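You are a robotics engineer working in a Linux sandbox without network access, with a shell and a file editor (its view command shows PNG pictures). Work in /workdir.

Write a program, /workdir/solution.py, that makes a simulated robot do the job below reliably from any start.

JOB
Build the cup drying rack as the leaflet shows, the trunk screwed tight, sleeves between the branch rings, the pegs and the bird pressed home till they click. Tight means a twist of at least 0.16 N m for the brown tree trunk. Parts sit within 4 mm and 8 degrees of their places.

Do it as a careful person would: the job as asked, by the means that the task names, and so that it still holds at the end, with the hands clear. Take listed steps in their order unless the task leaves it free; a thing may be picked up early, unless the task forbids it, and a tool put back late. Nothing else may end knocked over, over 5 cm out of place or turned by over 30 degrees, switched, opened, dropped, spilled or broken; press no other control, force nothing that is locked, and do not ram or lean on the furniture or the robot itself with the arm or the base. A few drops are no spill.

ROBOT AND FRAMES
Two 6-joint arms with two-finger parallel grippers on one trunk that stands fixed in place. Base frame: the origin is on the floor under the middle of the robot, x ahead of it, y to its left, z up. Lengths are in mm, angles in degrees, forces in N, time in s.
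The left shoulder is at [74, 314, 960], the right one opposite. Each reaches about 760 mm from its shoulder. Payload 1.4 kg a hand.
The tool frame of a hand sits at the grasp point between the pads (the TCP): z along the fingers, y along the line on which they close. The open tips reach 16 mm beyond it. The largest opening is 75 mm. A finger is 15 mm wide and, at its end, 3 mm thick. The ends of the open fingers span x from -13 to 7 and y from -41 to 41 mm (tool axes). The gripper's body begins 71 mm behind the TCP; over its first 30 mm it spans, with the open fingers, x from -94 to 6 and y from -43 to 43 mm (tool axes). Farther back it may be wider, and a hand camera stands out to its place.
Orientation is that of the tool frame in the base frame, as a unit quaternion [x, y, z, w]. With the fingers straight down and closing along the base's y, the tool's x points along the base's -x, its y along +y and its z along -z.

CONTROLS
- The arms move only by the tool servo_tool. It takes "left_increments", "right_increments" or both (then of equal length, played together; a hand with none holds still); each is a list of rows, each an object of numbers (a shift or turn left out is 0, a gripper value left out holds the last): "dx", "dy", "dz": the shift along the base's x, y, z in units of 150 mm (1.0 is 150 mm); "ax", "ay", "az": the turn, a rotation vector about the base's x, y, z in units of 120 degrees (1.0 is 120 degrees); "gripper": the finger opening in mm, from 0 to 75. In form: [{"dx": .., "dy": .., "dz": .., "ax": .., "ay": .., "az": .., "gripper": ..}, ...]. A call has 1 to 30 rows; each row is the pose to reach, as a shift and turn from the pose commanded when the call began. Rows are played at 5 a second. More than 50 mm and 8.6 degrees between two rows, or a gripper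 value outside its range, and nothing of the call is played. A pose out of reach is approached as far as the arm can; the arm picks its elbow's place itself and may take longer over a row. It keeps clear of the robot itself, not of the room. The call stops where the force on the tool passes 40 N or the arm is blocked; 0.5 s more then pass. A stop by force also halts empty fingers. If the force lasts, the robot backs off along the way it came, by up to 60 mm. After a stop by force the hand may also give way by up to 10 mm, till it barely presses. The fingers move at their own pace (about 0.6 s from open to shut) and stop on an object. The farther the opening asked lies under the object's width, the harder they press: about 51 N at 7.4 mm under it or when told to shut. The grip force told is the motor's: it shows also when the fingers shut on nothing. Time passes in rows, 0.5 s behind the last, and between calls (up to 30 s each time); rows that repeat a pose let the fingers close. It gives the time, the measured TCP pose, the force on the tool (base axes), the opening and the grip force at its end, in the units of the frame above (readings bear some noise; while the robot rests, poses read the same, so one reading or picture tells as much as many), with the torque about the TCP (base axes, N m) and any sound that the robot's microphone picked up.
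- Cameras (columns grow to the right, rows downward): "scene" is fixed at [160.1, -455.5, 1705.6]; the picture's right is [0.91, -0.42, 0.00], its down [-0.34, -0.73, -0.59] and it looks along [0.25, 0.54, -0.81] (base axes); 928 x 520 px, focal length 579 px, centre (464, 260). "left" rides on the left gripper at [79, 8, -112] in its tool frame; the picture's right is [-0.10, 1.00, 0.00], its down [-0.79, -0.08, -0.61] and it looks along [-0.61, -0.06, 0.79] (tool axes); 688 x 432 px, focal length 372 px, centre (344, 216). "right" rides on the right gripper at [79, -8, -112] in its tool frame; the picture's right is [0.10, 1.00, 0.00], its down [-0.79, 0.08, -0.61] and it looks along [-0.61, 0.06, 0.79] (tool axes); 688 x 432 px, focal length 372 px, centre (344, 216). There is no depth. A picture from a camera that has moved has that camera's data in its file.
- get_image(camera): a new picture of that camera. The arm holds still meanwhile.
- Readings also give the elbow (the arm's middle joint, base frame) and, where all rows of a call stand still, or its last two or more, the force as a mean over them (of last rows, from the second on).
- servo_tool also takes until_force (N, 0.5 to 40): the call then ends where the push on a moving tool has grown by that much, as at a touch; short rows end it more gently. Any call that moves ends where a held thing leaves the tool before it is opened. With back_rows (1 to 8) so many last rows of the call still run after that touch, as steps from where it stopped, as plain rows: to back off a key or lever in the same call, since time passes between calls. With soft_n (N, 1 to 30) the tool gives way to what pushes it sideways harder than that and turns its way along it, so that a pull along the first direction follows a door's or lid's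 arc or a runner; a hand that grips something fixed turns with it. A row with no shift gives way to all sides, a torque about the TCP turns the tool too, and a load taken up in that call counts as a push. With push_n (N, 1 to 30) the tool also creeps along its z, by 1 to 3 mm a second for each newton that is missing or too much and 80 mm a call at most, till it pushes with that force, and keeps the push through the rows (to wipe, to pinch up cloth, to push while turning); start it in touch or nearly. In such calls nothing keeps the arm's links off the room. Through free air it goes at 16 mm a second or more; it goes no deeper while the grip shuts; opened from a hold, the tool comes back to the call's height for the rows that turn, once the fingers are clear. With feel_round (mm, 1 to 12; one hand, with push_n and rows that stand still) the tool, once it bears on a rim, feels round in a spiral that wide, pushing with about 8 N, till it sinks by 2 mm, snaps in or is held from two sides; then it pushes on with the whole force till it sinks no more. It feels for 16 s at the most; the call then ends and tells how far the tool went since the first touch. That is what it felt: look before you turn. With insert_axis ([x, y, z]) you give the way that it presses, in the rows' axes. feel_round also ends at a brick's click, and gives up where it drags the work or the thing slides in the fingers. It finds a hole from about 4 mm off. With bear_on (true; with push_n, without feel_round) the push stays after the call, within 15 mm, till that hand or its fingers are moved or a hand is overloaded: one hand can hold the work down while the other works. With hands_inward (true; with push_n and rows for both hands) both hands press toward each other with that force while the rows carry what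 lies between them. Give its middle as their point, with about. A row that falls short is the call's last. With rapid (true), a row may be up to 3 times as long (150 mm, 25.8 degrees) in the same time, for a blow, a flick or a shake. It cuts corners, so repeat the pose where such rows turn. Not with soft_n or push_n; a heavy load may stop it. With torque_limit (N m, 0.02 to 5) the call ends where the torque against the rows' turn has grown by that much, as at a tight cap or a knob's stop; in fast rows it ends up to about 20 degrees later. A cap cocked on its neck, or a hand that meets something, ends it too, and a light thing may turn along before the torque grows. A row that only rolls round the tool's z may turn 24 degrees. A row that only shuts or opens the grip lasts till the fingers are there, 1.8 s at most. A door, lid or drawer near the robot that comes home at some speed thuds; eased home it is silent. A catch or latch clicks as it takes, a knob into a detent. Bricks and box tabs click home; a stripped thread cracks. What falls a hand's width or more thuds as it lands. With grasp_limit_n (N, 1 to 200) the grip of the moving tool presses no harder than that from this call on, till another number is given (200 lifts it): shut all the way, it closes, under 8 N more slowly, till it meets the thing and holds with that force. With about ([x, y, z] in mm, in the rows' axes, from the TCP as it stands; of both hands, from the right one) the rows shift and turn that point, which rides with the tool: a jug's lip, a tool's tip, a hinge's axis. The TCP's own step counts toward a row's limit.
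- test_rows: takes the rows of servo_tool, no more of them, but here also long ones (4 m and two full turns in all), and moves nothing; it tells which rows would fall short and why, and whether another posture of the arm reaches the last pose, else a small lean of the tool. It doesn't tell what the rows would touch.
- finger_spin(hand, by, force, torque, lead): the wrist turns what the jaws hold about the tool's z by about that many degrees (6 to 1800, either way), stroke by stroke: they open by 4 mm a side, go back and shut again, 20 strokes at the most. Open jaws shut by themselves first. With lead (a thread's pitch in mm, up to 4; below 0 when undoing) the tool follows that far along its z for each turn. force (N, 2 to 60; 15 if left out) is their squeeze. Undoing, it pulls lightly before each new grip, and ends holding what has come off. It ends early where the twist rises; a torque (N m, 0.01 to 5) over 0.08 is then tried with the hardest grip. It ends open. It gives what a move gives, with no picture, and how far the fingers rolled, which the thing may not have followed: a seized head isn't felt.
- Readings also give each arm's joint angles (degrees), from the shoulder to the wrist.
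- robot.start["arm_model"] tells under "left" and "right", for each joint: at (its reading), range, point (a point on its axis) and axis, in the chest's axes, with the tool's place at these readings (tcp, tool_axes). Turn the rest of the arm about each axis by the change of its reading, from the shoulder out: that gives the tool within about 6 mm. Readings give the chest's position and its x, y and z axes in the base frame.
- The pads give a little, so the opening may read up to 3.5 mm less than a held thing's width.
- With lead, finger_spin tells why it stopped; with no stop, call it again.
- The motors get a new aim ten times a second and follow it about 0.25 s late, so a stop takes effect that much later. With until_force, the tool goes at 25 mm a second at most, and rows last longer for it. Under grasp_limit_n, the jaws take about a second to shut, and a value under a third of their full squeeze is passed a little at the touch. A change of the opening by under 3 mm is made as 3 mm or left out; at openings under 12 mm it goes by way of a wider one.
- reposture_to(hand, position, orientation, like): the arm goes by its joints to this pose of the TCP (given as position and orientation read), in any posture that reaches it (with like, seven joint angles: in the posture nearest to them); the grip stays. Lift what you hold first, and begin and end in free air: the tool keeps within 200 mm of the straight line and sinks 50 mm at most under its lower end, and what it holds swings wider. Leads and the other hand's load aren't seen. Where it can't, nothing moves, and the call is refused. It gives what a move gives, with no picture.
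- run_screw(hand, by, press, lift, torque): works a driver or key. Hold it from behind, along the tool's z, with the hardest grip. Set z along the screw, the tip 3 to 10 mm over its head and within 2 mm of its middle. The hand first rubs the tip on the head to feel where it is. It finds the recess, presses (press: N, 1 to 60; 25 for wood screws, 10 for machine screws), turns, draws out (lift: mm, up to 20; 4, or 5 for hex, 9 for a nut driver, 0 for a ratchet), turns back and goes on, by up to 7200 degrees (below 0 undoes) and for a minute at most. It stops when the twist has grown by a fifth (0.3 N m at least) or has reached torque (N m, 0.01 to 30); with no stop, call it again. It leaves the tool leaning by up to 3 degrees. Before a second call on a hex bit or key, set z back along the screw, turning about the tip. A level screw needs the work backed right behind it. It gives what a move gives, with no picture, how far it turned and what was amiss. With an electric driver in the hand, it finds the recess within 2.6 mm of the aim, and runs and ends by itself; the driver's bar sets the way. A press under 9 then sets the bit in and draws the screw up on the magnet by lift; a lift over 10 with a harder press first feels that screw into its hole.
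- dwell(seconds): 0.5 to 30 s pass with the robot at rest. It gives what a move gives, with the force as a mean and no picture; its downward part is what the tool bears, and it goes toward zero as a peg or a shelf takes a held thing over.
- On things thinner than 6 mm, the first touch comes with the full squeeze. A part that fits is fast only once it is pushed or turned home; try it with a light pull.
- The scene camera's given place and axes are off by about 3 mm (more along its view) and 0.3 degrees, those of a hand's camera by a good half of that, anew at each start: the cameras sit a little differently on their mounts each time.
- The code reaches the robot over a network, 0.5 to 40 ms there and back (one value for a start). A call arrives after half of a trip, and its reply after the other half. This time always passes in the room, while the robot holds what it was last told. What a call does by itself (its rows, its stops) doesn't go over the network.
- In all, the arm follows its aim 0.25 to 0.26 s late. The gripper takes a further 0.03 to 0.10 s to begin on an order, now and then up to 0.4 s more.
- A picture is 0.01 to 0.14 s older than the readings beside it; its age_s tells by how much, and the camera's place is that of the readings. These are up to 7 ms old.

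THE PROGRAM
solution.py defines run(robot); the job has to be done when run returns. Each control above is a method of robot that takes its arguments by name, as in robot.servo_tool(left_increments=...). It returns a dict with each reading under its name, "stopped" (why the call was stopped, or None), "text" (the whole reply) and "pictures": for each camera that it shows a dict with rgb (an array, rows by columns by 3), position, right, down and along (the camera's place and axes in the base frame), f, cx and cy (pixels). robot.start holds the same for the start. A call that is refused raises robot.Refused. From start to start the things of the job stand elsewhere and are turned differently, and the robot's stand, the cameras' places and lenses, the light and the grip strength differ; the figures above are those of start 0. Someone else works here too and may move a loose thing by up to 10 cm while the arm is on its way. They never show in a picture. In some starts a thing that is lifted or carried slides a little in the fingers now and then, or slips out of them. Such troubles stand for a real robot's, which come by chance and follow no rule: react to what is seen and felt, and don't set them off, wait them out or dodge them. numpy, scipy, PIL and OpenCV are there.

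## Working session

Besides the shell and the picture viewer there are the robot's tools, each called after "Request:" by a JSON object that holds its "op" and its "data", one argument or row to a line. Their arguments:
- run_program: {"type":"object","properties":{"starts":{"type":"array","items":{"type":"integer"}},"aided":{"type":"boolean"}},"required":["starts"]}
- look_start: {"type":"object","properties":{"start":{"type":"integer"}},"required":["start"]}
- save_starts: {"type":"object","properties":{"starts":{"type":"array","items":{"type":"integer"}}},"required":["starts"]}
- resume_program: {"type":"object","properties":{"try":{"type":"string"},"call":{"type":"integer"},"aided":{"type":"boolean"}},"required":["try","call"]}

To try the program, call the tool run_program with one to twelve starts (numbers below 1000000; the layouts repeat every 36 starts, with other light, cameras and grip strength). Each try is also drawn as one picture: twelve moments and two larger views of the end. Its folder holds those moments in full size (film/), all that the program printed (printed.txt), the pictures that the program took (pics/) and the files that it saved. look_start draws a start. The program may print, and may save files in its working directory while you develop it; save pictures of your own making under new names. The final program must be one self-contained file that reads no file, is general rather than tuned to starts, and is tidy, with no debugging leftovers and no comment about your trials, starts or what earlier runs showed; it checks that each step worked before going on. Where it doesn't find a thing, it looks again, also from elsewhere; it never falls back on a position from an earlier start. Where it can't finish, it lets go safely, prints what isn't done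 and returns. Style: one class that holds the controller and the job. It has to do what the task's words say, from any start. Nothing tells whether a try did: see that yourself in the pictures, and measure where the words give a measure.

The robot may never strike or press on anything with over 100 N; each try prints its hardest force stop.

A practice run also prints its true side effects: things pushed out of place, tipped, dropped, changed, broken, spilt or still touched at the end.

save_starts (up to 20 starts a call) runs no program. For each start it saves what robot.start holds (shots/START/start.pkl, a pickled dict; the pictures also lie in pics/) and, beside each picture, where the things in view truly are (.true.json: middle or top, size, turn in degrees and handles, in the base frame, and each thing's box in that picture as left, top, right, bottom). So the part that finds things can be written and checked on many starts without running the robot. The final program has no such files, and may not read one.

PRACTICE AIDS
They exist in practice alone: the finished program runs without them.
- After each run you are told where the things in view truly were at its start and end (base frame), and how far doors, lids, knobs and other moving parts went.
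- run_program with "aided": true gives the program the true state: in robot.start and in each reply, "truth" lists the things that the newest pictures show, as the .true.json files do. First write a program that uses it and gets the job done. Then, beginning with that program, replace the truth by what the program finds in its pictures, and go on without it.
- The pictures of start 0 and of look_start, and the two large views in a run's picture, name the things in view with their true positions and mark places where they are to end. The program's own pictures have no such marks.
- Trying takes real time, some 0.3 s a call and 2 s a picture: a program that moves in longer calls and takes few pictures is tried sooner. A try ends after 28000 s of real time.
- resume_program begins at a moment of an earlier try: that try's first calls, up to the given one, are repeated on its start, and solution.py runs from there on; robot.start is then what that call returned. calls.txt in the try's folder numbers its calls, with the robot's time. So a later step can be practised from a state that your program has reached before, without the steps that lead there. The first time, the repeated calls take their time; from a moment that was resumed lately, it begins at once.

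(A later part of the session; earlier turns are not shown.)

Request:
{"op": "run_program", "data": {
  "starts": [2019,2024,2025,2026,2027,2028,2029,2030,2031,2032,2033,2034]
}}

```text
start 2019: the program ran to its end; ended at 1435 s after 848 calls; force stops 0; side effects: none; picture: runs/078_start2019/film.png
truly, at the start (base frame, mm): green rack base middle [520.0, 72.0, 763.0], turned -149.0 degrees; white plate hoop middle [456.0, 410.0, 784.0], turned -90.0 degrees; white plate hoop middle [456.0, 370.0, 784.0], turned -90.0 degrees; white plate hoop middle [456.0, 330.0, 784.0], turned -90.0 degrees; white plate hoop middle [456.0, 290.0, 784.0], turned -90.0 degrees; blue spoon holder middle [407.0, -132.0, 775.0], turned 89.0 degrees; large green branch ring middle [602.0, -152.0, 762.0], turned 89.0 degrees; brown trunk sleeve middle [452.0, -239.0, 759.0], turned 89.0 degrees; medium orange branch ring middle [500.0, -145.0, 762.0], turned 89.0 degrees; brown trunk sleeve middle [460.0, -312.0, 759.0], turned -88.0 degrees; small pink branch ring middle [521.0, -265.0, 762.0], turned 89.0 degrees; short yellow peg middle [576.0, 425.0, 780.0], turned 90.0 degrees; short yellow peg middle [576.0, 375.0, 780.0], turned 90.0 degrees; short yellow peg middle [576.0, 325.0, 780.0], turned 90.0 degrees; short yellow peg middle [576.0, 275.0, 780.0], turned 90.0 degrees; tall teal peg middle [626.0, 425.0, 803.0], turned 90.0 degrees
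truly, at the end (base frame, mm): green rack base middle [453.0, 84.0, 763.0], turned 55.0 degrees; white plate hoop middle [388.0, -7.0, 788.0], turned -125.0 degrees; white plate hoop middle [404.0, 14.0, 788.0], turned -125.0 degrees; white plate hoop middle [435.0, 59.0, 788.0], turned -125.0 degrees; white plate hoop middle [420.0, 37.0, 788.0], turned -125.0 degrees; blue spoon holder middle [500.0, 67.0, 779.0], turned 104.0 degrees; large green branch ring middle [432.0, 117.0, 858.0], turned 145.0 degrees; brown trunk sleeve middle [432.0, 116.0, 869.0], turned 124.0 degrees; medium orange branch ring middle [432.0, 116.0, 892.0], turned 146.0 degrees; brown trunk sleeve middle [432.0, 116.0, 903.0], turned -124.0 degrees; small pink branch ring middle [432.0, 116.0, 926.0], turned 146.0 degrees; short yellow peg middle [477.0, 153.0, 784.0], turned 27.0 degrees; short yellow peg middle [542.0, 107.0, 784.0], turned 61.0 degrees; short yellow peg middle [510.0, 130.0, 784.0], turned 72.0 degrees; tall teal peg middle [469.0, 210.0, 807.0], turned 62.0 degrees; tall teal peg middle [501.0, 187.0, 807.0], turned 53.0 degrees
The rack is built.

start 2024: the program ran to its end; ended at 1312 s after 803 calls; force stops 0; side effects: none; picture: runs/078_start2024/film.png
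truly, at the start (base frame, mm): green rack base middle [488.0, 10.0, 763.0], turned -171.0 degrees; white plate hoop middle [394.0, 361.0, 784.0], turned -92.0 degrees; white plate hoop middle [393.0, 321.0, 784.0], turned -92.0 degrees; white plate hoop middle [391.0, 281.0, 784.0], turned -92.0 degrees; white plate hoop middle [390.0, 241.0, 784.0], turned -92.0 degrees; blue spoon holder middle [344.0, -188.0, 775.0], turned 90.0 degrees; large green branch ring middle [539.0, -201.0, 762.0], turned 90.0 degrees; brown trunk sleeve middle [392.0, -292.0, 759.0], turned 90.0 degrees; medium orange branch ring middle [437.0, -197.0, 762.0], turned 90.0 degrees; brown trunk sleeve middle [382.0, -335.0, 759.0], turned 10.0 degrees; small pink branch ring middle [462.0, -317.0, 762.0], turned 90.0 degrees; short yellow peg middle [515.0, 372.0, 780.0], turned 88.0 degrees; short yellow peg middle [513.0, 322.0, 780.0], turned 88.0 degrees; short yellow peg middle [511.0, 272.0, 780.0], turned 88.0 degrees; short yellow peg middle [510.0, 222.0, 780.0], turned 88.0 degrees; tall teal peg middle [565.0, 370.0, 803.0], turned 88.0 degrees
truly, at the end (base frame, mm): green rack base middle [445.0, 35.0, 763.0], turned 45.0 degrees; white plate hoop middle [404.0, -7.0, 788.0], turned -135.0 degrees; white plate hoop middle [366.0, -45.0, 788.0], turned -135.0 degrees; white plate hoop middle [385.0, -26.0, 788.0], turned -135.0 degrees; white plate hoop middle [423.0, 13.0, 788.0], turned -135.0 degrees; blue spoon holder middle [488.0, 11.0, 779.0], turned 106.0 degrees; large green branch ring middle [430.0, 70.0, 858.0], turned 136.0 degrees; brown trunk sleeve middle [430.0, 70.0, 903.0], turned 135.0 degrees; medium orange branch ring middle [429.0, 70.0, 892.0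], turned 135.0 degrees; brown trunk sleeve middle [429.0, 70.0, 869.0], turned 61.0 degrees; small pink branch ring middle [430.0, 70.0, 926.0], turned 135.0 degrees; short yellow peg middle [537.0, 42.0, 784.0], turned 47.0 degrees; short yellow peg middle [508.0, 70.0, 784.0], turned 64.0 degrees; short yellow peg middle [451.0, 127.0, 784.0], turned 84.0 degrees; tall teal peg middle [566.0, 72.0, 807.0], turned 51.0 degrees; tall teal peg middle [538.0, 100.0, 807.0], turned 52.0 degrees
The rack is built.

start 2025: the program ran to its end; ended at 1414 s after 850 calls; force stops 0; side effects: none; picture: runs/078_start2025/film.png
truly, at the start (base frame, mm): green rack base middle [390.0, 125.0, 763.0], turned -92.0 degrees; white plate hoop middle [330.0, 457.0, 784.0], turned -91.0 degrees; white plate hoop middle [329.0, 417.0, 784.0], turned -91.0 degrees; white plate hoop middle [328.0, 377.0, 784.0], turned -91.0 degrees; white plate hoop middle [328.0, 337.0, 784.0], turned -91.0 degrees; blue spoon holder middle [300.0, -79.0, 775.0], turned 88.0 degrees; large green branch ring middle [494.0, -102.0, 762.0], turned 88.0 degrees; brown trunk sleeve middle [342.0, -185.0, 759.0], turned 88.0 degrees; medium orange branch ring middle [392.0, -92.0, 762.0], turned 88.0 degrees; brown trunk sleeve middle [340.0, -240.0, 759.0], turned 88.0 degrees; small pink branch ring middle [423.0, -218.0, 762.0], turned -31.0 degrees; short yellow peg middle [450.0, 470.0, 780.0], turned 89.0 degrees; short yellow peg middle [449.0, 420.0, 780.0], turned 89.0 degrees; short yellow peg middle [448.0, 370.0, 780.0], turned 89.0 degrees; short yellow peg middle [447.0, 320.0, 780.0], turned 89.0 degrees; tall teal peg middle [500.0, 469.0, 803.0],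 turned 89.0 degrees
truly, at the end (base frame, mm): green rack base middle [391.0, 125.0, 763.0], turned 54.0 degrees; white plate hoop middle [325.0, 34.0, 788.0], turned -126.0 degrees; white plate hoop middle [341.0, 56.0, 788.0], turned -126.0 degrees; white plate hoop middle [357.0, 78.0, 788.0], turned -126.0 degrees; white plate hoop middle [373.0, 100.0, 788.0], turned -127.0 degrees; blue spoon holder middle [437.0, 108.0, 779.0], turned 86.0 degrees; large green branch ring middle [371.0, 157.0, 858.0], turned 143.0 degrees; brown trunk sleeve middle [371.0, 157.0, 869.0], turned 121.0 degrees; medium orange branch ring middle [371.0, 157.0, 892.0], turned 143.0 degrees; brown trunk sleeve middle [371.0, 157.0, 903.0], turned 129.0 degrees; small pink branch ring middle [371.0, 158.0, 926.0], turned 56.0 degrees; short yellow peg middle [449.0, 169.0, 784.0], turned 65.0 degrees; short yellow peg middle [481.0, 146.0, 784.0], turned 55.0 degrees; tall teal peg middle [506.0, 179.0, 807.0], turned 58.0 degrees; brown tree trunk middle [370.0, 157.0, 852.0], turned 140.0 degrees; red bird middle [373.0, 160.0, 946.0], turned 54.0 degrees
The rack is built.

start 2026: the program ran to its end; ended at 1338 s after 815 calls; force stops 0; side effects: none; picture: runs/078_start2026/film.png
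truly, at the start (base frame, mm): green rack base middle [365.0, 46.0, 763.0], turned 169.0 degrees; white plate hoop middle [299.0, 362.0, 784.0], turned -91.0 degrees; white plate hoop middle [298.0, 322.0, 784.0], turned -91.0 degrees; white plate hoop middle [297.0, 282.0, 784.0], turned -91.0 degrees; white plate hoop middle [297.0, 242.0, 784.0], turned -91.0 degrees; blue spoon holder middle [253.0, -207.0, 775.0], turned 92.0 degrees; large green branch ring middle [463.0, -229.0, 762.0], turned -101.0 degrees; brown trunk sleeve middle [307.0, -296.0, 759.0], turned -167.0 degrees; medium orange branch ring middle [346.0, -214.0, 762.0], turned 92.0 degrees; brown trunk sleeve middle [317.0, -378.0, 759.0], turned -89.0 degrees; small pink branch ring middle [374.0, -333.0, 762.0], turned 92.0 degrees; short yellow peg middle [419.0, 375.0, 780.0], turned 89.0 degrees; short yellow peg middle [418.0, 325.0, 780.0], turned 89.0 degrees; short yellow peg middle [417.0, 275.0, 780.0], turned 89.0 degrees; short yellow peg middle [416.0, 225.0, 780.0], turned 89.0 degrees; tall teal peg middle [469.0, 374.0, 803.0], turned 89.0 degrees
truly, at the end (base frame, mm): green rack base middle [397.0, 31.0, 763.0], turned 44.0 degrees; white plate hoop middle [317.0, -47.0, 788.0], turned -136.0 degrees; white plate hoop middle [356.0, -10.0, 788.0], turned -136.0 degrees; white plate hoop middle [375.0, 10.0, 788.0], turned -136.0 degrees; white plate hoop middle [336.0, -28.0, 788.0], turned -136.0 degrees; blue spoon holder middle [440.0, 6.0, 779.0], turned 81.0 degrees; large green branch ring middle [382.0, 67.0, 858.0], turned -45.0 degrees; brown trunk sleeve middle [382.0, 66.0, 869.0], turned -151.0 degrees; medium orange branch ring middle [382.0, 66.0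, 892.0], turned 134.0 degrees; brown trunk sleeve middle [382.0, 66.0, 903.0], turned 56.0 degrees; small pink branch ring middle [382.0, 66.0, 926.0], turned 135.0 degrees; short yellow peg middle [405.0, 123.0, 784.0], turned 49.0 degrees; short yellow peg middle [433.0, 94.0, 784.0], turned 28.0 degrees; short yellow peg middle [489.0, 37.0, 784.0], turned 65.0 degrees; short yellow peg middle [461.0, 66.0, 784.0], turned 71.0 degrees; tall teal peg middle [463.0, 124.0, 807.0], turned 53.0 degrees
The rack is built.

start 2027: the program ran to its end; ended at 1372 s after 836 calls; force stops 0; side effects: none; picture: runs/078_start2027/film.png
truly, at the start (base frame, mm): green rack base middle [490.0, 31.0, 763.0], turned -83.0 degrees; white plate hoop middle [456.0, 360.0, 784.0], turned -90.0 degrees; white plate hoop middle [456.0, 320.0, 784.0], turned -90.0 degrees; white plate hoop middle [456.0, 280.0, 784.0], turned -90.0 degrees; white plate hoop middle [456.0, 240.0, 784.0], turned -90.0 degrees; blue spoon holder middle [432.0, -187.0, 775.0], turned 88.0 degrees; large green branch ring middle [626.0, -207.0, 762.0], turned 88.0 degrees; brown trunk sleeve middle [492.0, -305.0, 759.0], turned 165.0 degrees; medium orange branch ring middle [525.0, -199.0, 762.0], turned 88.0 degrees; brown trunk sleeve middle [475.0, -348.0, 759.0], turned 88.0 degrees; small pink branch ring middle [548.0, -305.0, 762.0], turned -99.0 degrees; short yellow peg middle [576.0, 375.0, 780.0], turned 90.0 degrees; short yellow peg middle [576.0, 325.0, 780.0], turned 90.0 degrees; short yellow peg middle [576.0, 275.0, 780.0], turned 90.0 degrees; short yellow peg middle [576.0, 225.0, 780.0], turned 90.0 degrees; tall teal peg middle [626.0, 375.0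, 803.0], turned 90.0 degrees
truly, at the end (base frame, mm): green rack base middle [485.0, 17.0, 763.0], turned 41.0 degrees; white plate hoop middle [441.0, -22.0, 788.0], turned -139.0 degrees; white plate hoop middle [462.0, -3.0, 788.0], turned -139.0 degrees; white plate hoop middle [400.0, -57.0, 788.0], turned -139.0 degrees; white plate hoop middle [421.0, -39.0, 788.0], turned -139.0 degrees; blue spoon holder middle [526.0, -10.0, 779.0], turned 96.0 degrees; large green branch ring middle [472.0, 53.0, 858.0], turned 130.0 degrees; brown trunk sleeve middle [472.0, 53.0, 903.0], turned -154.0 degrees; medium orange branch ring middle [472.0, 53.0, 892.0], turned 131.0 degrees; brown trunk sleeve middle [473.0, 53.0, 869.0], turned 136.0 degrees; small pink branch ring middle [473.0, 53.0, 926.0], turned -49.0 degrees; short yellow peg middle [525.0, 78.0, 784.0], turned 15.0 degrees; short yellow peg middle [577.0, 17.0, 784.0], turned 52.0 degrees; short yellow peg middle [551.0, 48.0, 784.0], turned 64.0 degrees; short yellow peg middle [499.0, 108.0, 784.0], turned 75.0 degrees; tall teal peg middle [583.0, 75.0, 807.0], turned 54.0 degrees
The rack is built.

start 2028: the program ran to its end; ended at 1455 s after 891 calls; force stops 0; side effects: none; picture: runs/078_start2028/film.png
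truly, at the start (base frame, mm): green rack base middle [524.0, 59.0, 763.0], turned 28.0 degrees; white plate hoop middle [444.0, 412.0, 784.0], turned -93.0 degrees; white plate hoop middle [442.0, 372.0, 784.0], turned -93.0 degrees; white plate hoop middle [440.0, 332.0, 784.0], turned -93.0 degrees; white plate hoop middle [438.0, 293.0, 784.0], turned -93.0 degrees; blue spoon holder middle [422.0, -156.0, 775.0], turned 93.0 degrees; large green branch ring middle [618.0, -160.0, 762.0], turned 93.0 degrees; brown trunk sleeve middle [475.0, -258.0, 759.0], turned 93.0 degrees; medium orange branch ring middle [516.0, -161.0, 762.0], turned 93.0 degrees; brown trunk sleeve middle [478.0, -313.0, 759.0], turned 93.0 degrees; small pink branch ring middle [546.0, -279.0, 762.0], turned 93.0 degrees; short yellow peg middle [564.0, 421.0, 780.0], turned 87.0 degrees; short yellow peg middle [562.0, 371.0, 780.0], turned 87.0 degrees; short yellow peg middle [559.0, 321.0, 780.0], turned 87.0 degrees; short yellow peg middle [557.0, 272.0, 780.0], turned 87.0 degrees; tall teal peg middle [614.0, 419.0, 803.0], turned 87.0 degrees
truly, at the end (base frame, mm): green rack base middle [440.0, 84.0, 763.0], turned 48.0 degrees; white plate hoop middle [366.0, 0.0, 788.0], turned -132.0 degrees; white plate hoop middle [384.0, 20.0, 788.0], turned -132.0 degrees; white plate hoop middle [402.0, 40.0, 788.0], turned -132.0 degrees; white plate hoop middle [420.0, 60.0, 788.0], turned -132.0 degrees; blue spoon holder middle [485.0, 62.0, 779.0], turned 113.0 degrees; large green branch ring middle [424.0, 118.0, 858.0], turned 138.0 degrees; brown trunk sleeve middle [423.0, 119.0, 869.0], turned 137.0 degrees; medium orange branch ring middle [423.0, 118.0, 892.0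], turned 138.0 degrees; brown trunk sleeve middle [423.0, 119.0, 903.0], turned 141.0 degrees; small pink branch ring middle [423.0, 119.0, 926.0], turned 139.0 degrees; short yellow peg middle [472.0, 149.0, 784.0], turned 24.0 degrees; short yellow peg middle [532.0, 95.0, 784.0], turned 50.0 degrees; short yellow peg middle [443.0, 176.0, 784.0], turned 72.0 degrees; short yellow peg middle [502.0, 122.0, 784.0], turned 63.0 degrees; tall teal peg middle [471.0, 207.0, 807.0], turned 43.0 degrees
The rack is built.

start 2029: the program ran to its end; ended at 1342 s after 797 calls; force stops 0; side effects: none; picture: runs/078_start2029/film.png
truly, at the start (base frame, mm): green rack base middle [518.0, 23.0, 763.0], turned 167.0 degrees; white plate hoop middle [463.0, 353.0, 784.0], turned -90.0 degrees; white plate hoop middle [463.0, 313.0, 784.0], turned -90.0 degrees; white plate hoop middle [462.0, 273.0, 784.0], turned -90.0 degrees; white plate hoop middle [462.0, 233.0, 784.0], turned -90.0 degrees; blue spoon holder middle [395.0, -190.0, 775.0], turned 90.0 degrees; large green branch ring middle [590.0, -206.0, 762.0], turned 90.0 degrees; brown trunk sleeve middle [431.0, -290.0, 759.0], turned -65.0 degrees; medium orange branch ring middle [488.0, -200.0, 762.0], turned 90.0 degrees; brown trunk sleeve middle [441.0, -350.0, 759.0], turned 90.0 degrees; small pink branch ring middle [511.0, -321.0, 762.0], turned 90.0 degrees; short yellow peg middle [583.0, 368.0, 780.0], turned 90.0 degrees; short yellow peg middle [583.0, 318.0, 780.0], turned 90.0 degrees; short yellow peg middle [582.0, 268.0, 780.0], turned 90.0 degrees; tall teal peg middle [633.0, 368.0, 803.0], turned 90.0 degrees; tall teal peg middle [633.0, 318.0, 803.0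], turned 90.0 degrees
truly, at the end (base frame, mm): green rack base middle [467.0, 30.0, 763.0], turned 44.0 degrees; white plate hoop middle [387.0, -48.0, 788.0], turned -135.0 degrees; white plate hoop middle [426.0, -10.0, 788.0], turned -136.0 degrees; white plate hoop middle [446.0, 8.0, 788.0], turned -136.0 degrees; white plate hoop middle [407.0, -29.0, 788.0], turned -136.0 degrees; blue spoon holder middle [510.0, 5.0, 779.0], turned 99.0 degrees; large green branch ring middle [453.0, 66.0, 858.0], turned 134.0 degrees; brown trunk sleeve middle [453.0, 66.0, 869.0], turned -26.0 degrees; medium orange branch ring middle [453.0, 66.0, 892.0], turned 135.0 degrees; brown trunk sleeve middle [453.0, 66.0, 903.0], turned 136.0 degrees; small pink branch ring middle [453.0, 66.0, 926.0], turned 135.0 degrees; short yellow peg middle [559.0, 36.0, 784.0], turned 49.0 degrees; short yellow peg middle [531.0, 65.0, 784.0], turned 59.0 degrees; short yellow peg middle [503.0, 93.0, 784.0], turned 35.0 degrees; tall teal peg middle [533.0, 123.0, 807.0], turned 44.0 degrees; tall teal peg middle [505.0, 151.0, 807.0], turned 64.0 degrees
The rack is built.

start 2030: the program ran to its end; ended at 1504 s after 907 calls; force stops 0; side effects: none; picture: runs/078_start2030/film.png
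truly, at the start (base frame, mm): green rack base middle [459.0, 124.0, 763.0], turned 105.0 degrees; white plate hoop middle [406.0, 460.0, 784.0], turned -90.0 degrees; white plate hoop middle [406.0, 420.0, 784.0], turned -90.0 degrees; white plate hoop middle [406.0, 380.0, 784.0], turned -90.0 degrees; white plate hoop middle [406.0, 340.0, 784.0], turned -90.0 degrees; blue spoon holder middle [367.0, -96.0, 775.0], turned 89.0 degrees; large green branch ring middle [561.0, -115.0, 762.0], turned 89.0 degrees; brown trunk sleeve middle [412.0, -202.0, 759.0], turned 89.0 degrees; medium orange branch ring middle [460.0, -108.0, 762.0], turned 89.0 degrees; brown trunk sleeve middle [411.0, -257.0, 759.0], turned 89.0 degrees; small pink branch ring middle [477.0, -209.0, 762.0], turned -144.0 degrees; short yellow peg middle [526.0, 475.0, 780.0], turned 90.0 degrees; short yellow peg middle [526.0, 425.0, 780.0], turned 90.0 degrees; short yellow peg middle [526.0, 375.0, 780.0], turned 90.0 degrees; short yellow peg middle [526.0, 325.0, 780.0], turned 90.0 degrees; tall teal peg middle [576.0, 475.0, 803.0], turned 90.0 degrees
truly, at the end (base frame, mm): green rack base middle [418.0, 128.0, 763.0], turned 52.0 degrees; white plate hoop middle [349.0, 40.0, 788.0], turned -128.0 degrees; white plate hoop middle [366.0, 61.0, 788.0], turned -128.0 degrees; white plate hoop middle [383.0, 82.0, 788.0], turned -128.0 degrees; white plate hoop middle [399.0, 104.0, 788.0], turned -128.0 degrees; blue spoon holder middle [464.0, 110.0, 779.0], turned 97.0 degrees; large green branch ring middle [399.0, 162.0, 858.0], turned 143.0 degrees; brown trunk sleeve middle [399.0, 162.0, 869.0], turned 113.0 degrees; medium orange branch ring middle [399.0, 162.0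, 892.0], turned 143.0 degrees; brown trunk sleeve middle [399.0, 161.0, 903.0], turned 143.0 degrees; small pink branch ring middle [399.0, 161.0, 926.0], turned -127.0 degrees; short yellow peg middle [414.0, 220.0, 784.0], turned 58.0 degrees; short yellow peg middle [446.0, 196.0, 784.0], turned 27.0 degrees; short yellow peg middle [509.0, 146.0, 784.0], turned 55.0 degrees; short yellow peg middle [477.0, 171.0, 784.0], turned 68.0 degrees; tall teal peg middle [440.0, 253.0, 807.0], turned 60.0 degrees
The rack is built.

start 2031: the program ran to its end; ended at 1469 s after 887 calls; force stops 0; side effects: none; picture: runs/078_start2031/film.png
truly, at the start (base frame, mm): green rack base middle [417.0, 123.0, 763.0], turned 84.0 degrees; white plate hoop middle [389.0, 466.0, 784.0], turned -90.0 degrees; white plate hoop middle [389.0, 426.0, 784.0], turned -90.0 degrees; white plate hoop middle [388.0, 386.0, 784.0], turned -90.0 degrees; white plate hoop middle [388.0, 346.0, 784.0], turned -90.0 degrees; blue spoon holder middle [366.0, -95.0, 775.0], turned 90.0 degrees; large green branch ring middle [561.0, -110.0, 762.0], turned 90.0 degrees; brown trunk sleeve middle [413.0, -200.0, 759.0], turned 90.0 degrees; medium orange branch ring middle [459.0, -105.0, 762.0], turned 90.0 degrees; brown trunk sleeve middle [413.0, -255.0, 759.0], turned 90.0 degrees; small pink branch ring middle [483.0, -225.0, 762.0], turned 90.0 degrees; short yellow peg middle [509.0, 480.0, 780.0], turned 90.0 degrees; short yellow peg middle [509.0, 430.0, 780.0], turned 90.0 degrees; short yellow peg middle [508.0, 380.0, 780.0], turned 90.0 degrees; short yellow peg middle [508.0, 330.0, 780.0], turned 90.0 degrees; tall teal peg middle [559.0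, 480.0, 803.0], turned 90.0 degrees
truly, at the end (base frame, mm): green rack base middle [416.0, 120.0, 763.0], turned 60.0 degrees; white plate hoop middle [359.0, 23.0, 788.0], turned -120.0 degrees; white plate hoop middle [373.0, 46.0, 788.0], turned -120.0 degrees; white plate hoop middle [386.0, 70.0, 788.0], turned -120.0 degrees; white plate hoop middle [400.0, 93.0, 788.0], turned -120.0 degrees; blue spoon holder middle [464.0, 107.0, 779.0], turned 101.0 degrees; large green branch ring middle [392.0, 150.0, 858.0], turned 150.0 degrees; brown trunk sleeve middle [392.0, 150.0, 869.0], turned 131.0 degrees; medium orange branch ring middle [392.0, 150.0, 892.0], turned 151.0 degrees; brown trunk sleeve middle [392.0, 149.0, 903.0], turned 149.0 degrees; small pink branch ring middle [392.0, 150.0, 926.0], turned 151.0 degrees; short yellow peg middle [503.0, 150.0, 784.0], turned 57.0 degrees; short yellow peg middle [468.0, 170.0, 785.0], turned 70.0 degrees; brown tree trunk middle [391.0, 150.0, 852.0], turned 137.0 degrees; red bird middle [393.0, 153.0, 946.0], turned 61.0 degrees; purple tray middle [454.0, 406.0, 753.0], turned -90.0 degrees
The rack is built.

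start 2032: the program ran to its end; ended at 1359 s after 834 calls; force stops 0; side effects: none; picture: runs/078_start2032/film.png
truly, at the start (base frame, mm): green rack base middle [416.0, -79.0, 763.0], turned -146.0 degrees; white plate hoop middle [351.0, 257.0, 784.0], turned -90.0 degrees; white plate hoop middle [350.0, 217.0, 784.0], turned -90.0 degrees; white plate hoop middle [350.0, 177.0, 784.0], turned -90.0 degrees; white plate hoop middle [350.0, 137.0, 784.0], turned -90.0 degrees; blue spoon holder middle [319.0, -300.0, 775.0], turned 90.0 degrees; large green branch ring middle [528.0, -326.0, 762.0], turned 171.0 degrees; brown trunk sleeve middle [366.0, -405.0, 759.0], turned 90.0 degrees; medium orange branch ring middle [412.0, -310.0, 762.0], turned 90.0 degrees; brown trunk sleeve middle [366.0, -460.0, 759.0], turned 90.0 degrees; small pink branch ring middle [436.0, -430.0, 762.0], turned 90.0 degrees; short yellow peg middle [471.0, 272.0, 780.0], turned 90.0 degrees; short yellow peg middle [470.0, 222.0, 780.0], turned 90.0 degrees; short yellow peg middle [470.0, 172.0, 780.0], turned 90.0 degrees; short yellow peg middle [470.0, 122.0, 780.0], turned 90.0 degrees; tall teal peg middle [521.0, 272.0, 803.0], turned 90.0 degrees
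truly, at the end (base frame, mm): green rack base middle [373.0, -78.0, 763.0], turned 37.0 degrees; white plate hoop middle [349.0, -97.0, 788.0], turned -143.0 degrees; white plate hoop middle [327.0, -113.0, 788.0], turned -143.0 degrees; white plate hoop middle [305.0, -130.0, 788.0], turned -143.0 degrees; white plate hoop middle [284.0, -146.0, 788.0], turned -142.0 degrees; blue spoon holder middle [413.0, -109.0, 779.0], turned 119.0 degrees; large green branch ring middle [363.0, -41.0, 858.0], turned -143.0 degrees; medium orange branch ring middle [362.0, -42.0, 892.0], turned 127.0 degrees; small pink branch ring middle [363.0, -42.0, 926.0], turned 127.0 degrees; short yellow peg middle [465.0, -84.0, 784.0], turned 50.0 degrees; short yellow peg middle [441.0, -52.0, 784.0], turned 56.0 degrees; short yellow peg middle [393.0, 12.0, 784.0], turned 69.0 degrees; short yellow peg middle [417.0, -20.0, 784.0], turned 34.0 degrees; tall teal peg middle [499.0, -59.0, 807.0], turned 54.0 degrees; tall teal peg middle [475.0, -27.0, 807.0], turned 61.0 degrees; tall teal peg middle [450.0, 5.0, 807.0], turned 65.0 degrees
The rack is built.

start 2033: the program ran to its end; ended at 1609 s after 1010 calls; force stops 0; side effects: none; picture: runs/078_start2033/film.png
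truly, at the start (base frame, mm): green rack base middle [532.0, 14.0, 763.0], turned 82.0 degrees; white plate hoop middle [463.0, 390.0, 784.0], turned -99.0 degrees; white plate hoop middle [457.0, 350.0, 784.0], turned -99.0 degrees; white plate hoop middle [450.0, 311.0, 784.0], turned -99.0 degrees; white plate hoop middle [444.0, 271.0, 784.0], turned -99.0 degrees; blue spoon holder middle [411.0, -207.0, 775.0], turned 91.0 degrees; large green branch ring middle [615.0, -197.0, 762.0], turned -8.0 degrees; brown trunk sleeve middle [461.0, -311.0, 759.0], turned 91.0 degrees; medium orange branch ring middle [504.0, -215.0, 762.0], turned 91.0 degrees; brown trunk sleeve middle [462.0, -366.0, 759.0], turned 91.0 degrees; small pink branch ring middle [531.0, -334.0, 762.0], turned 91.0 degrees; short yellow peg middle [584.0, 386.0, 780.0], turned 81.0 degrees; short yellow peg middle [576.0, 336.0, 780.0], turned 81.0 degrees; short yellow peg middle [568.0, 287.0, 780.0], turned 81.0 degrees; short yellow peg middle [560.0, 238.0, 780.0], turned 81.0 degrees; tall teal peg middle [633.0, 378.0, 803.0], turned 81.0 degrees
truly, at the end (base frame, mm): green rack base middle [496.0, 34.0, 763.0], turned 44.0 degrees; white plate hoop middle [415.0, -44.0, 788.0], turned -136.0 degrees; white plate hoop middle [435.0, -25.0, 788.0], turned -136.0 degrees; white plate hoop middle [454.0, -7.0, 788.0], turned -136.0 degrees; white plate hoop middle [473.0, 12.0, 788.0], turned -136.0 degrees; blue spoon holder middle [539.0, 8.0, 779.0], turned 111.0 degrees; large green branch ring middle [481.0, 70.0, 858.0], turned 43.0 degrees; brown trunk sleeve middle [481.0, 69.0, 869.0], turned 130.0 degrees; medium orange branch ring middle [481.0, 69.0, 892.0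], turned 133.0 degrees; brown trunk sleeve middle [481.0, 69.0, 903.0], turned 137.0 degrees; small pink branch ring middle [481.0, 69.0, 926.0], turned 134.0 degrees; short yellow peg middle [588.0, 39.0, 784.0], turned 45.0 degrees; short yellow peg middle [560.0, 68.0, 785.0], turned 52.0 degrees; short yellow peg middle [532.0, 96.0, 785.0], turned 24.0 degrees; tall teal peg middle [618.0, 68.0, 807.0], turned 51.0 degrees; tall teal peg middle [563.0, 126.0, 807.0], turned 50.0 degrees
The rack is built.

start 2034: the program ran to its end; ended at 1378 s after 849 calls; force stops 0; side effects: none; picture: runs/078_start2034/film.png
truly, at the start (base frame, mm): green rack base middle [459.0, 77.0, 763.0], turned -32.0 degrees; white plate hoop middle [413.0, 437.0, 784.0], turned -98.0 degrees; white plate hoop middle [408.0, 397.0, 784.0], turned -98.0 degrees; white plate hoop middle [403.0, 358.0, 784.0], turned -98.0 degrees; white plate hoop middle [397.0, 318.0, 784.0], turned -98.0 degrees; blue spoon holder middle [357.0, -136.0, 775.0], turned 88.0 degrees; large green branch ring middle [551.0, -159.0, 762.0], turned 88.0 degrees; brown trunk sleeve middle [400.0, -243.0, 759.0], turned 88.0 degrees; medium orange branch ring middle [450.0, -150.0, 762.0], turned 88.0 degrees; brown trunk sleeve middle [397.0, -298.0, 759.0], turned 88.0 degrees; small pink branch ring middle [484.0, -277.0, 762.0], turned -44.0 degrees; short yellow peg middle [534.0, 436.0, 780.0], turned 82.0 degrees; short yellow peg middle [528.0, 386.0, 780.0], turned 82.0 degrees; short yellow peg middle [521.0, 337.0, 780.0], turned 82.0 degrees; short yellow peg middle [514.0, 287.0, 780.0], turned 82.0 degrees; tall teal peg middle [584.0, 429.0, 803.0],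 turned 82.0 degrees
truly, at the end (base frame, mm): green rack base middle [454.0, 84.0, 763.0], turned 50.0 degrees; white plate hoop middle [382.0, -2.0, 788.0], turned -130.0 degrees; white plate hoop middle [400.0, 19.0, 788.0], turned -130.0 degrees; white plate hoop middle [417.0, 39.0, 788.0], turned -130.0 degrees; white plate hoop middle [434.0, 60.0, 788.0], turned -130.0 degrees; blue spoon holder middle [499.0, 64.0, 779.0], turned 98.0 degrees; large green branch ring middle [436.0, 118.0, 858.0], turned 140.0 degrees; brown trunk sleeve middle [436.0, 118.0, 869.0], turned 127.0 degrees; medium orange branch ring middle [436.0, 118.0, 892.0], turned 140.0 degrees; brown trunk sleeve middle [436.0, 118.0, 903.0], turned 144.0 degrees; small pink branch ring middle [436.0, 117.0, 926.0], turned -40.0 degrees; short yellow peg middle [484.0, 150.0, 784.0], turned 13.0 degrees; short yellow peg middle [514.0, 125.0, 784.0], turned 54.0 degrees; short yellow peg middle [545.0, 99.0, 784.0], turned 51.0 degrees; short yellow peg middle [453.0, 176.0, 784.0], turned 60.0 degrees; tall teal peg middle [572.0, 131.0, 807.0], turned 50.0 degrees
The rack is built.
```

```bash
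cd /workdir; cat dev/lasts.py; python3 dev/lasts.py 078; for d in runs/078_*; do echo $d $(grep -c -i "left the tool" $d/calls.txt); done; head -5 runs/078_start2033/calls.txt
```

```text
import sys,glob,os
from PIL import Image, ImageDraw
ds=sorted(glob.glob('/workdir/runs/%s_start*'%sys.argv[1]))
W=Image.new('RGB',(4*400,3*300))
for k,d in enumerate(ds):
    fs=sorted((f for f in glob.glob(d+'/pics/*_right.png')),key=lambda f:int(os.path.basename(f).split('_')[0]))
    im=Image.open(fs[-1]).convert('RGB').crop((144,0,544,300))
    ImageDraw.Draw(im).text((3,3),d[-4:],fill=(255,255,0))
    W.paste(im,((k%4)*400,(k//4)*300))
W.save('/workdir/dev/lasts.png')
runs/078_start2019 0
runs/078_start2024 0
runs/078_start2025 0
runs/078_start2026 0
runs/078_start2027 0
runs/078_start2028 0
runs/078_start2029 0
runs/078_start2030 0
runs/078_start2031 0
runs/078_start2032 0
runs/078_start2033 0
runs/078_start2034 0
1 3.7 s servo_tool
2 8.1 s servo_tool
3 8.1 s get_image
4 12.3 s servo_tool
5 12.3 s get_image
```

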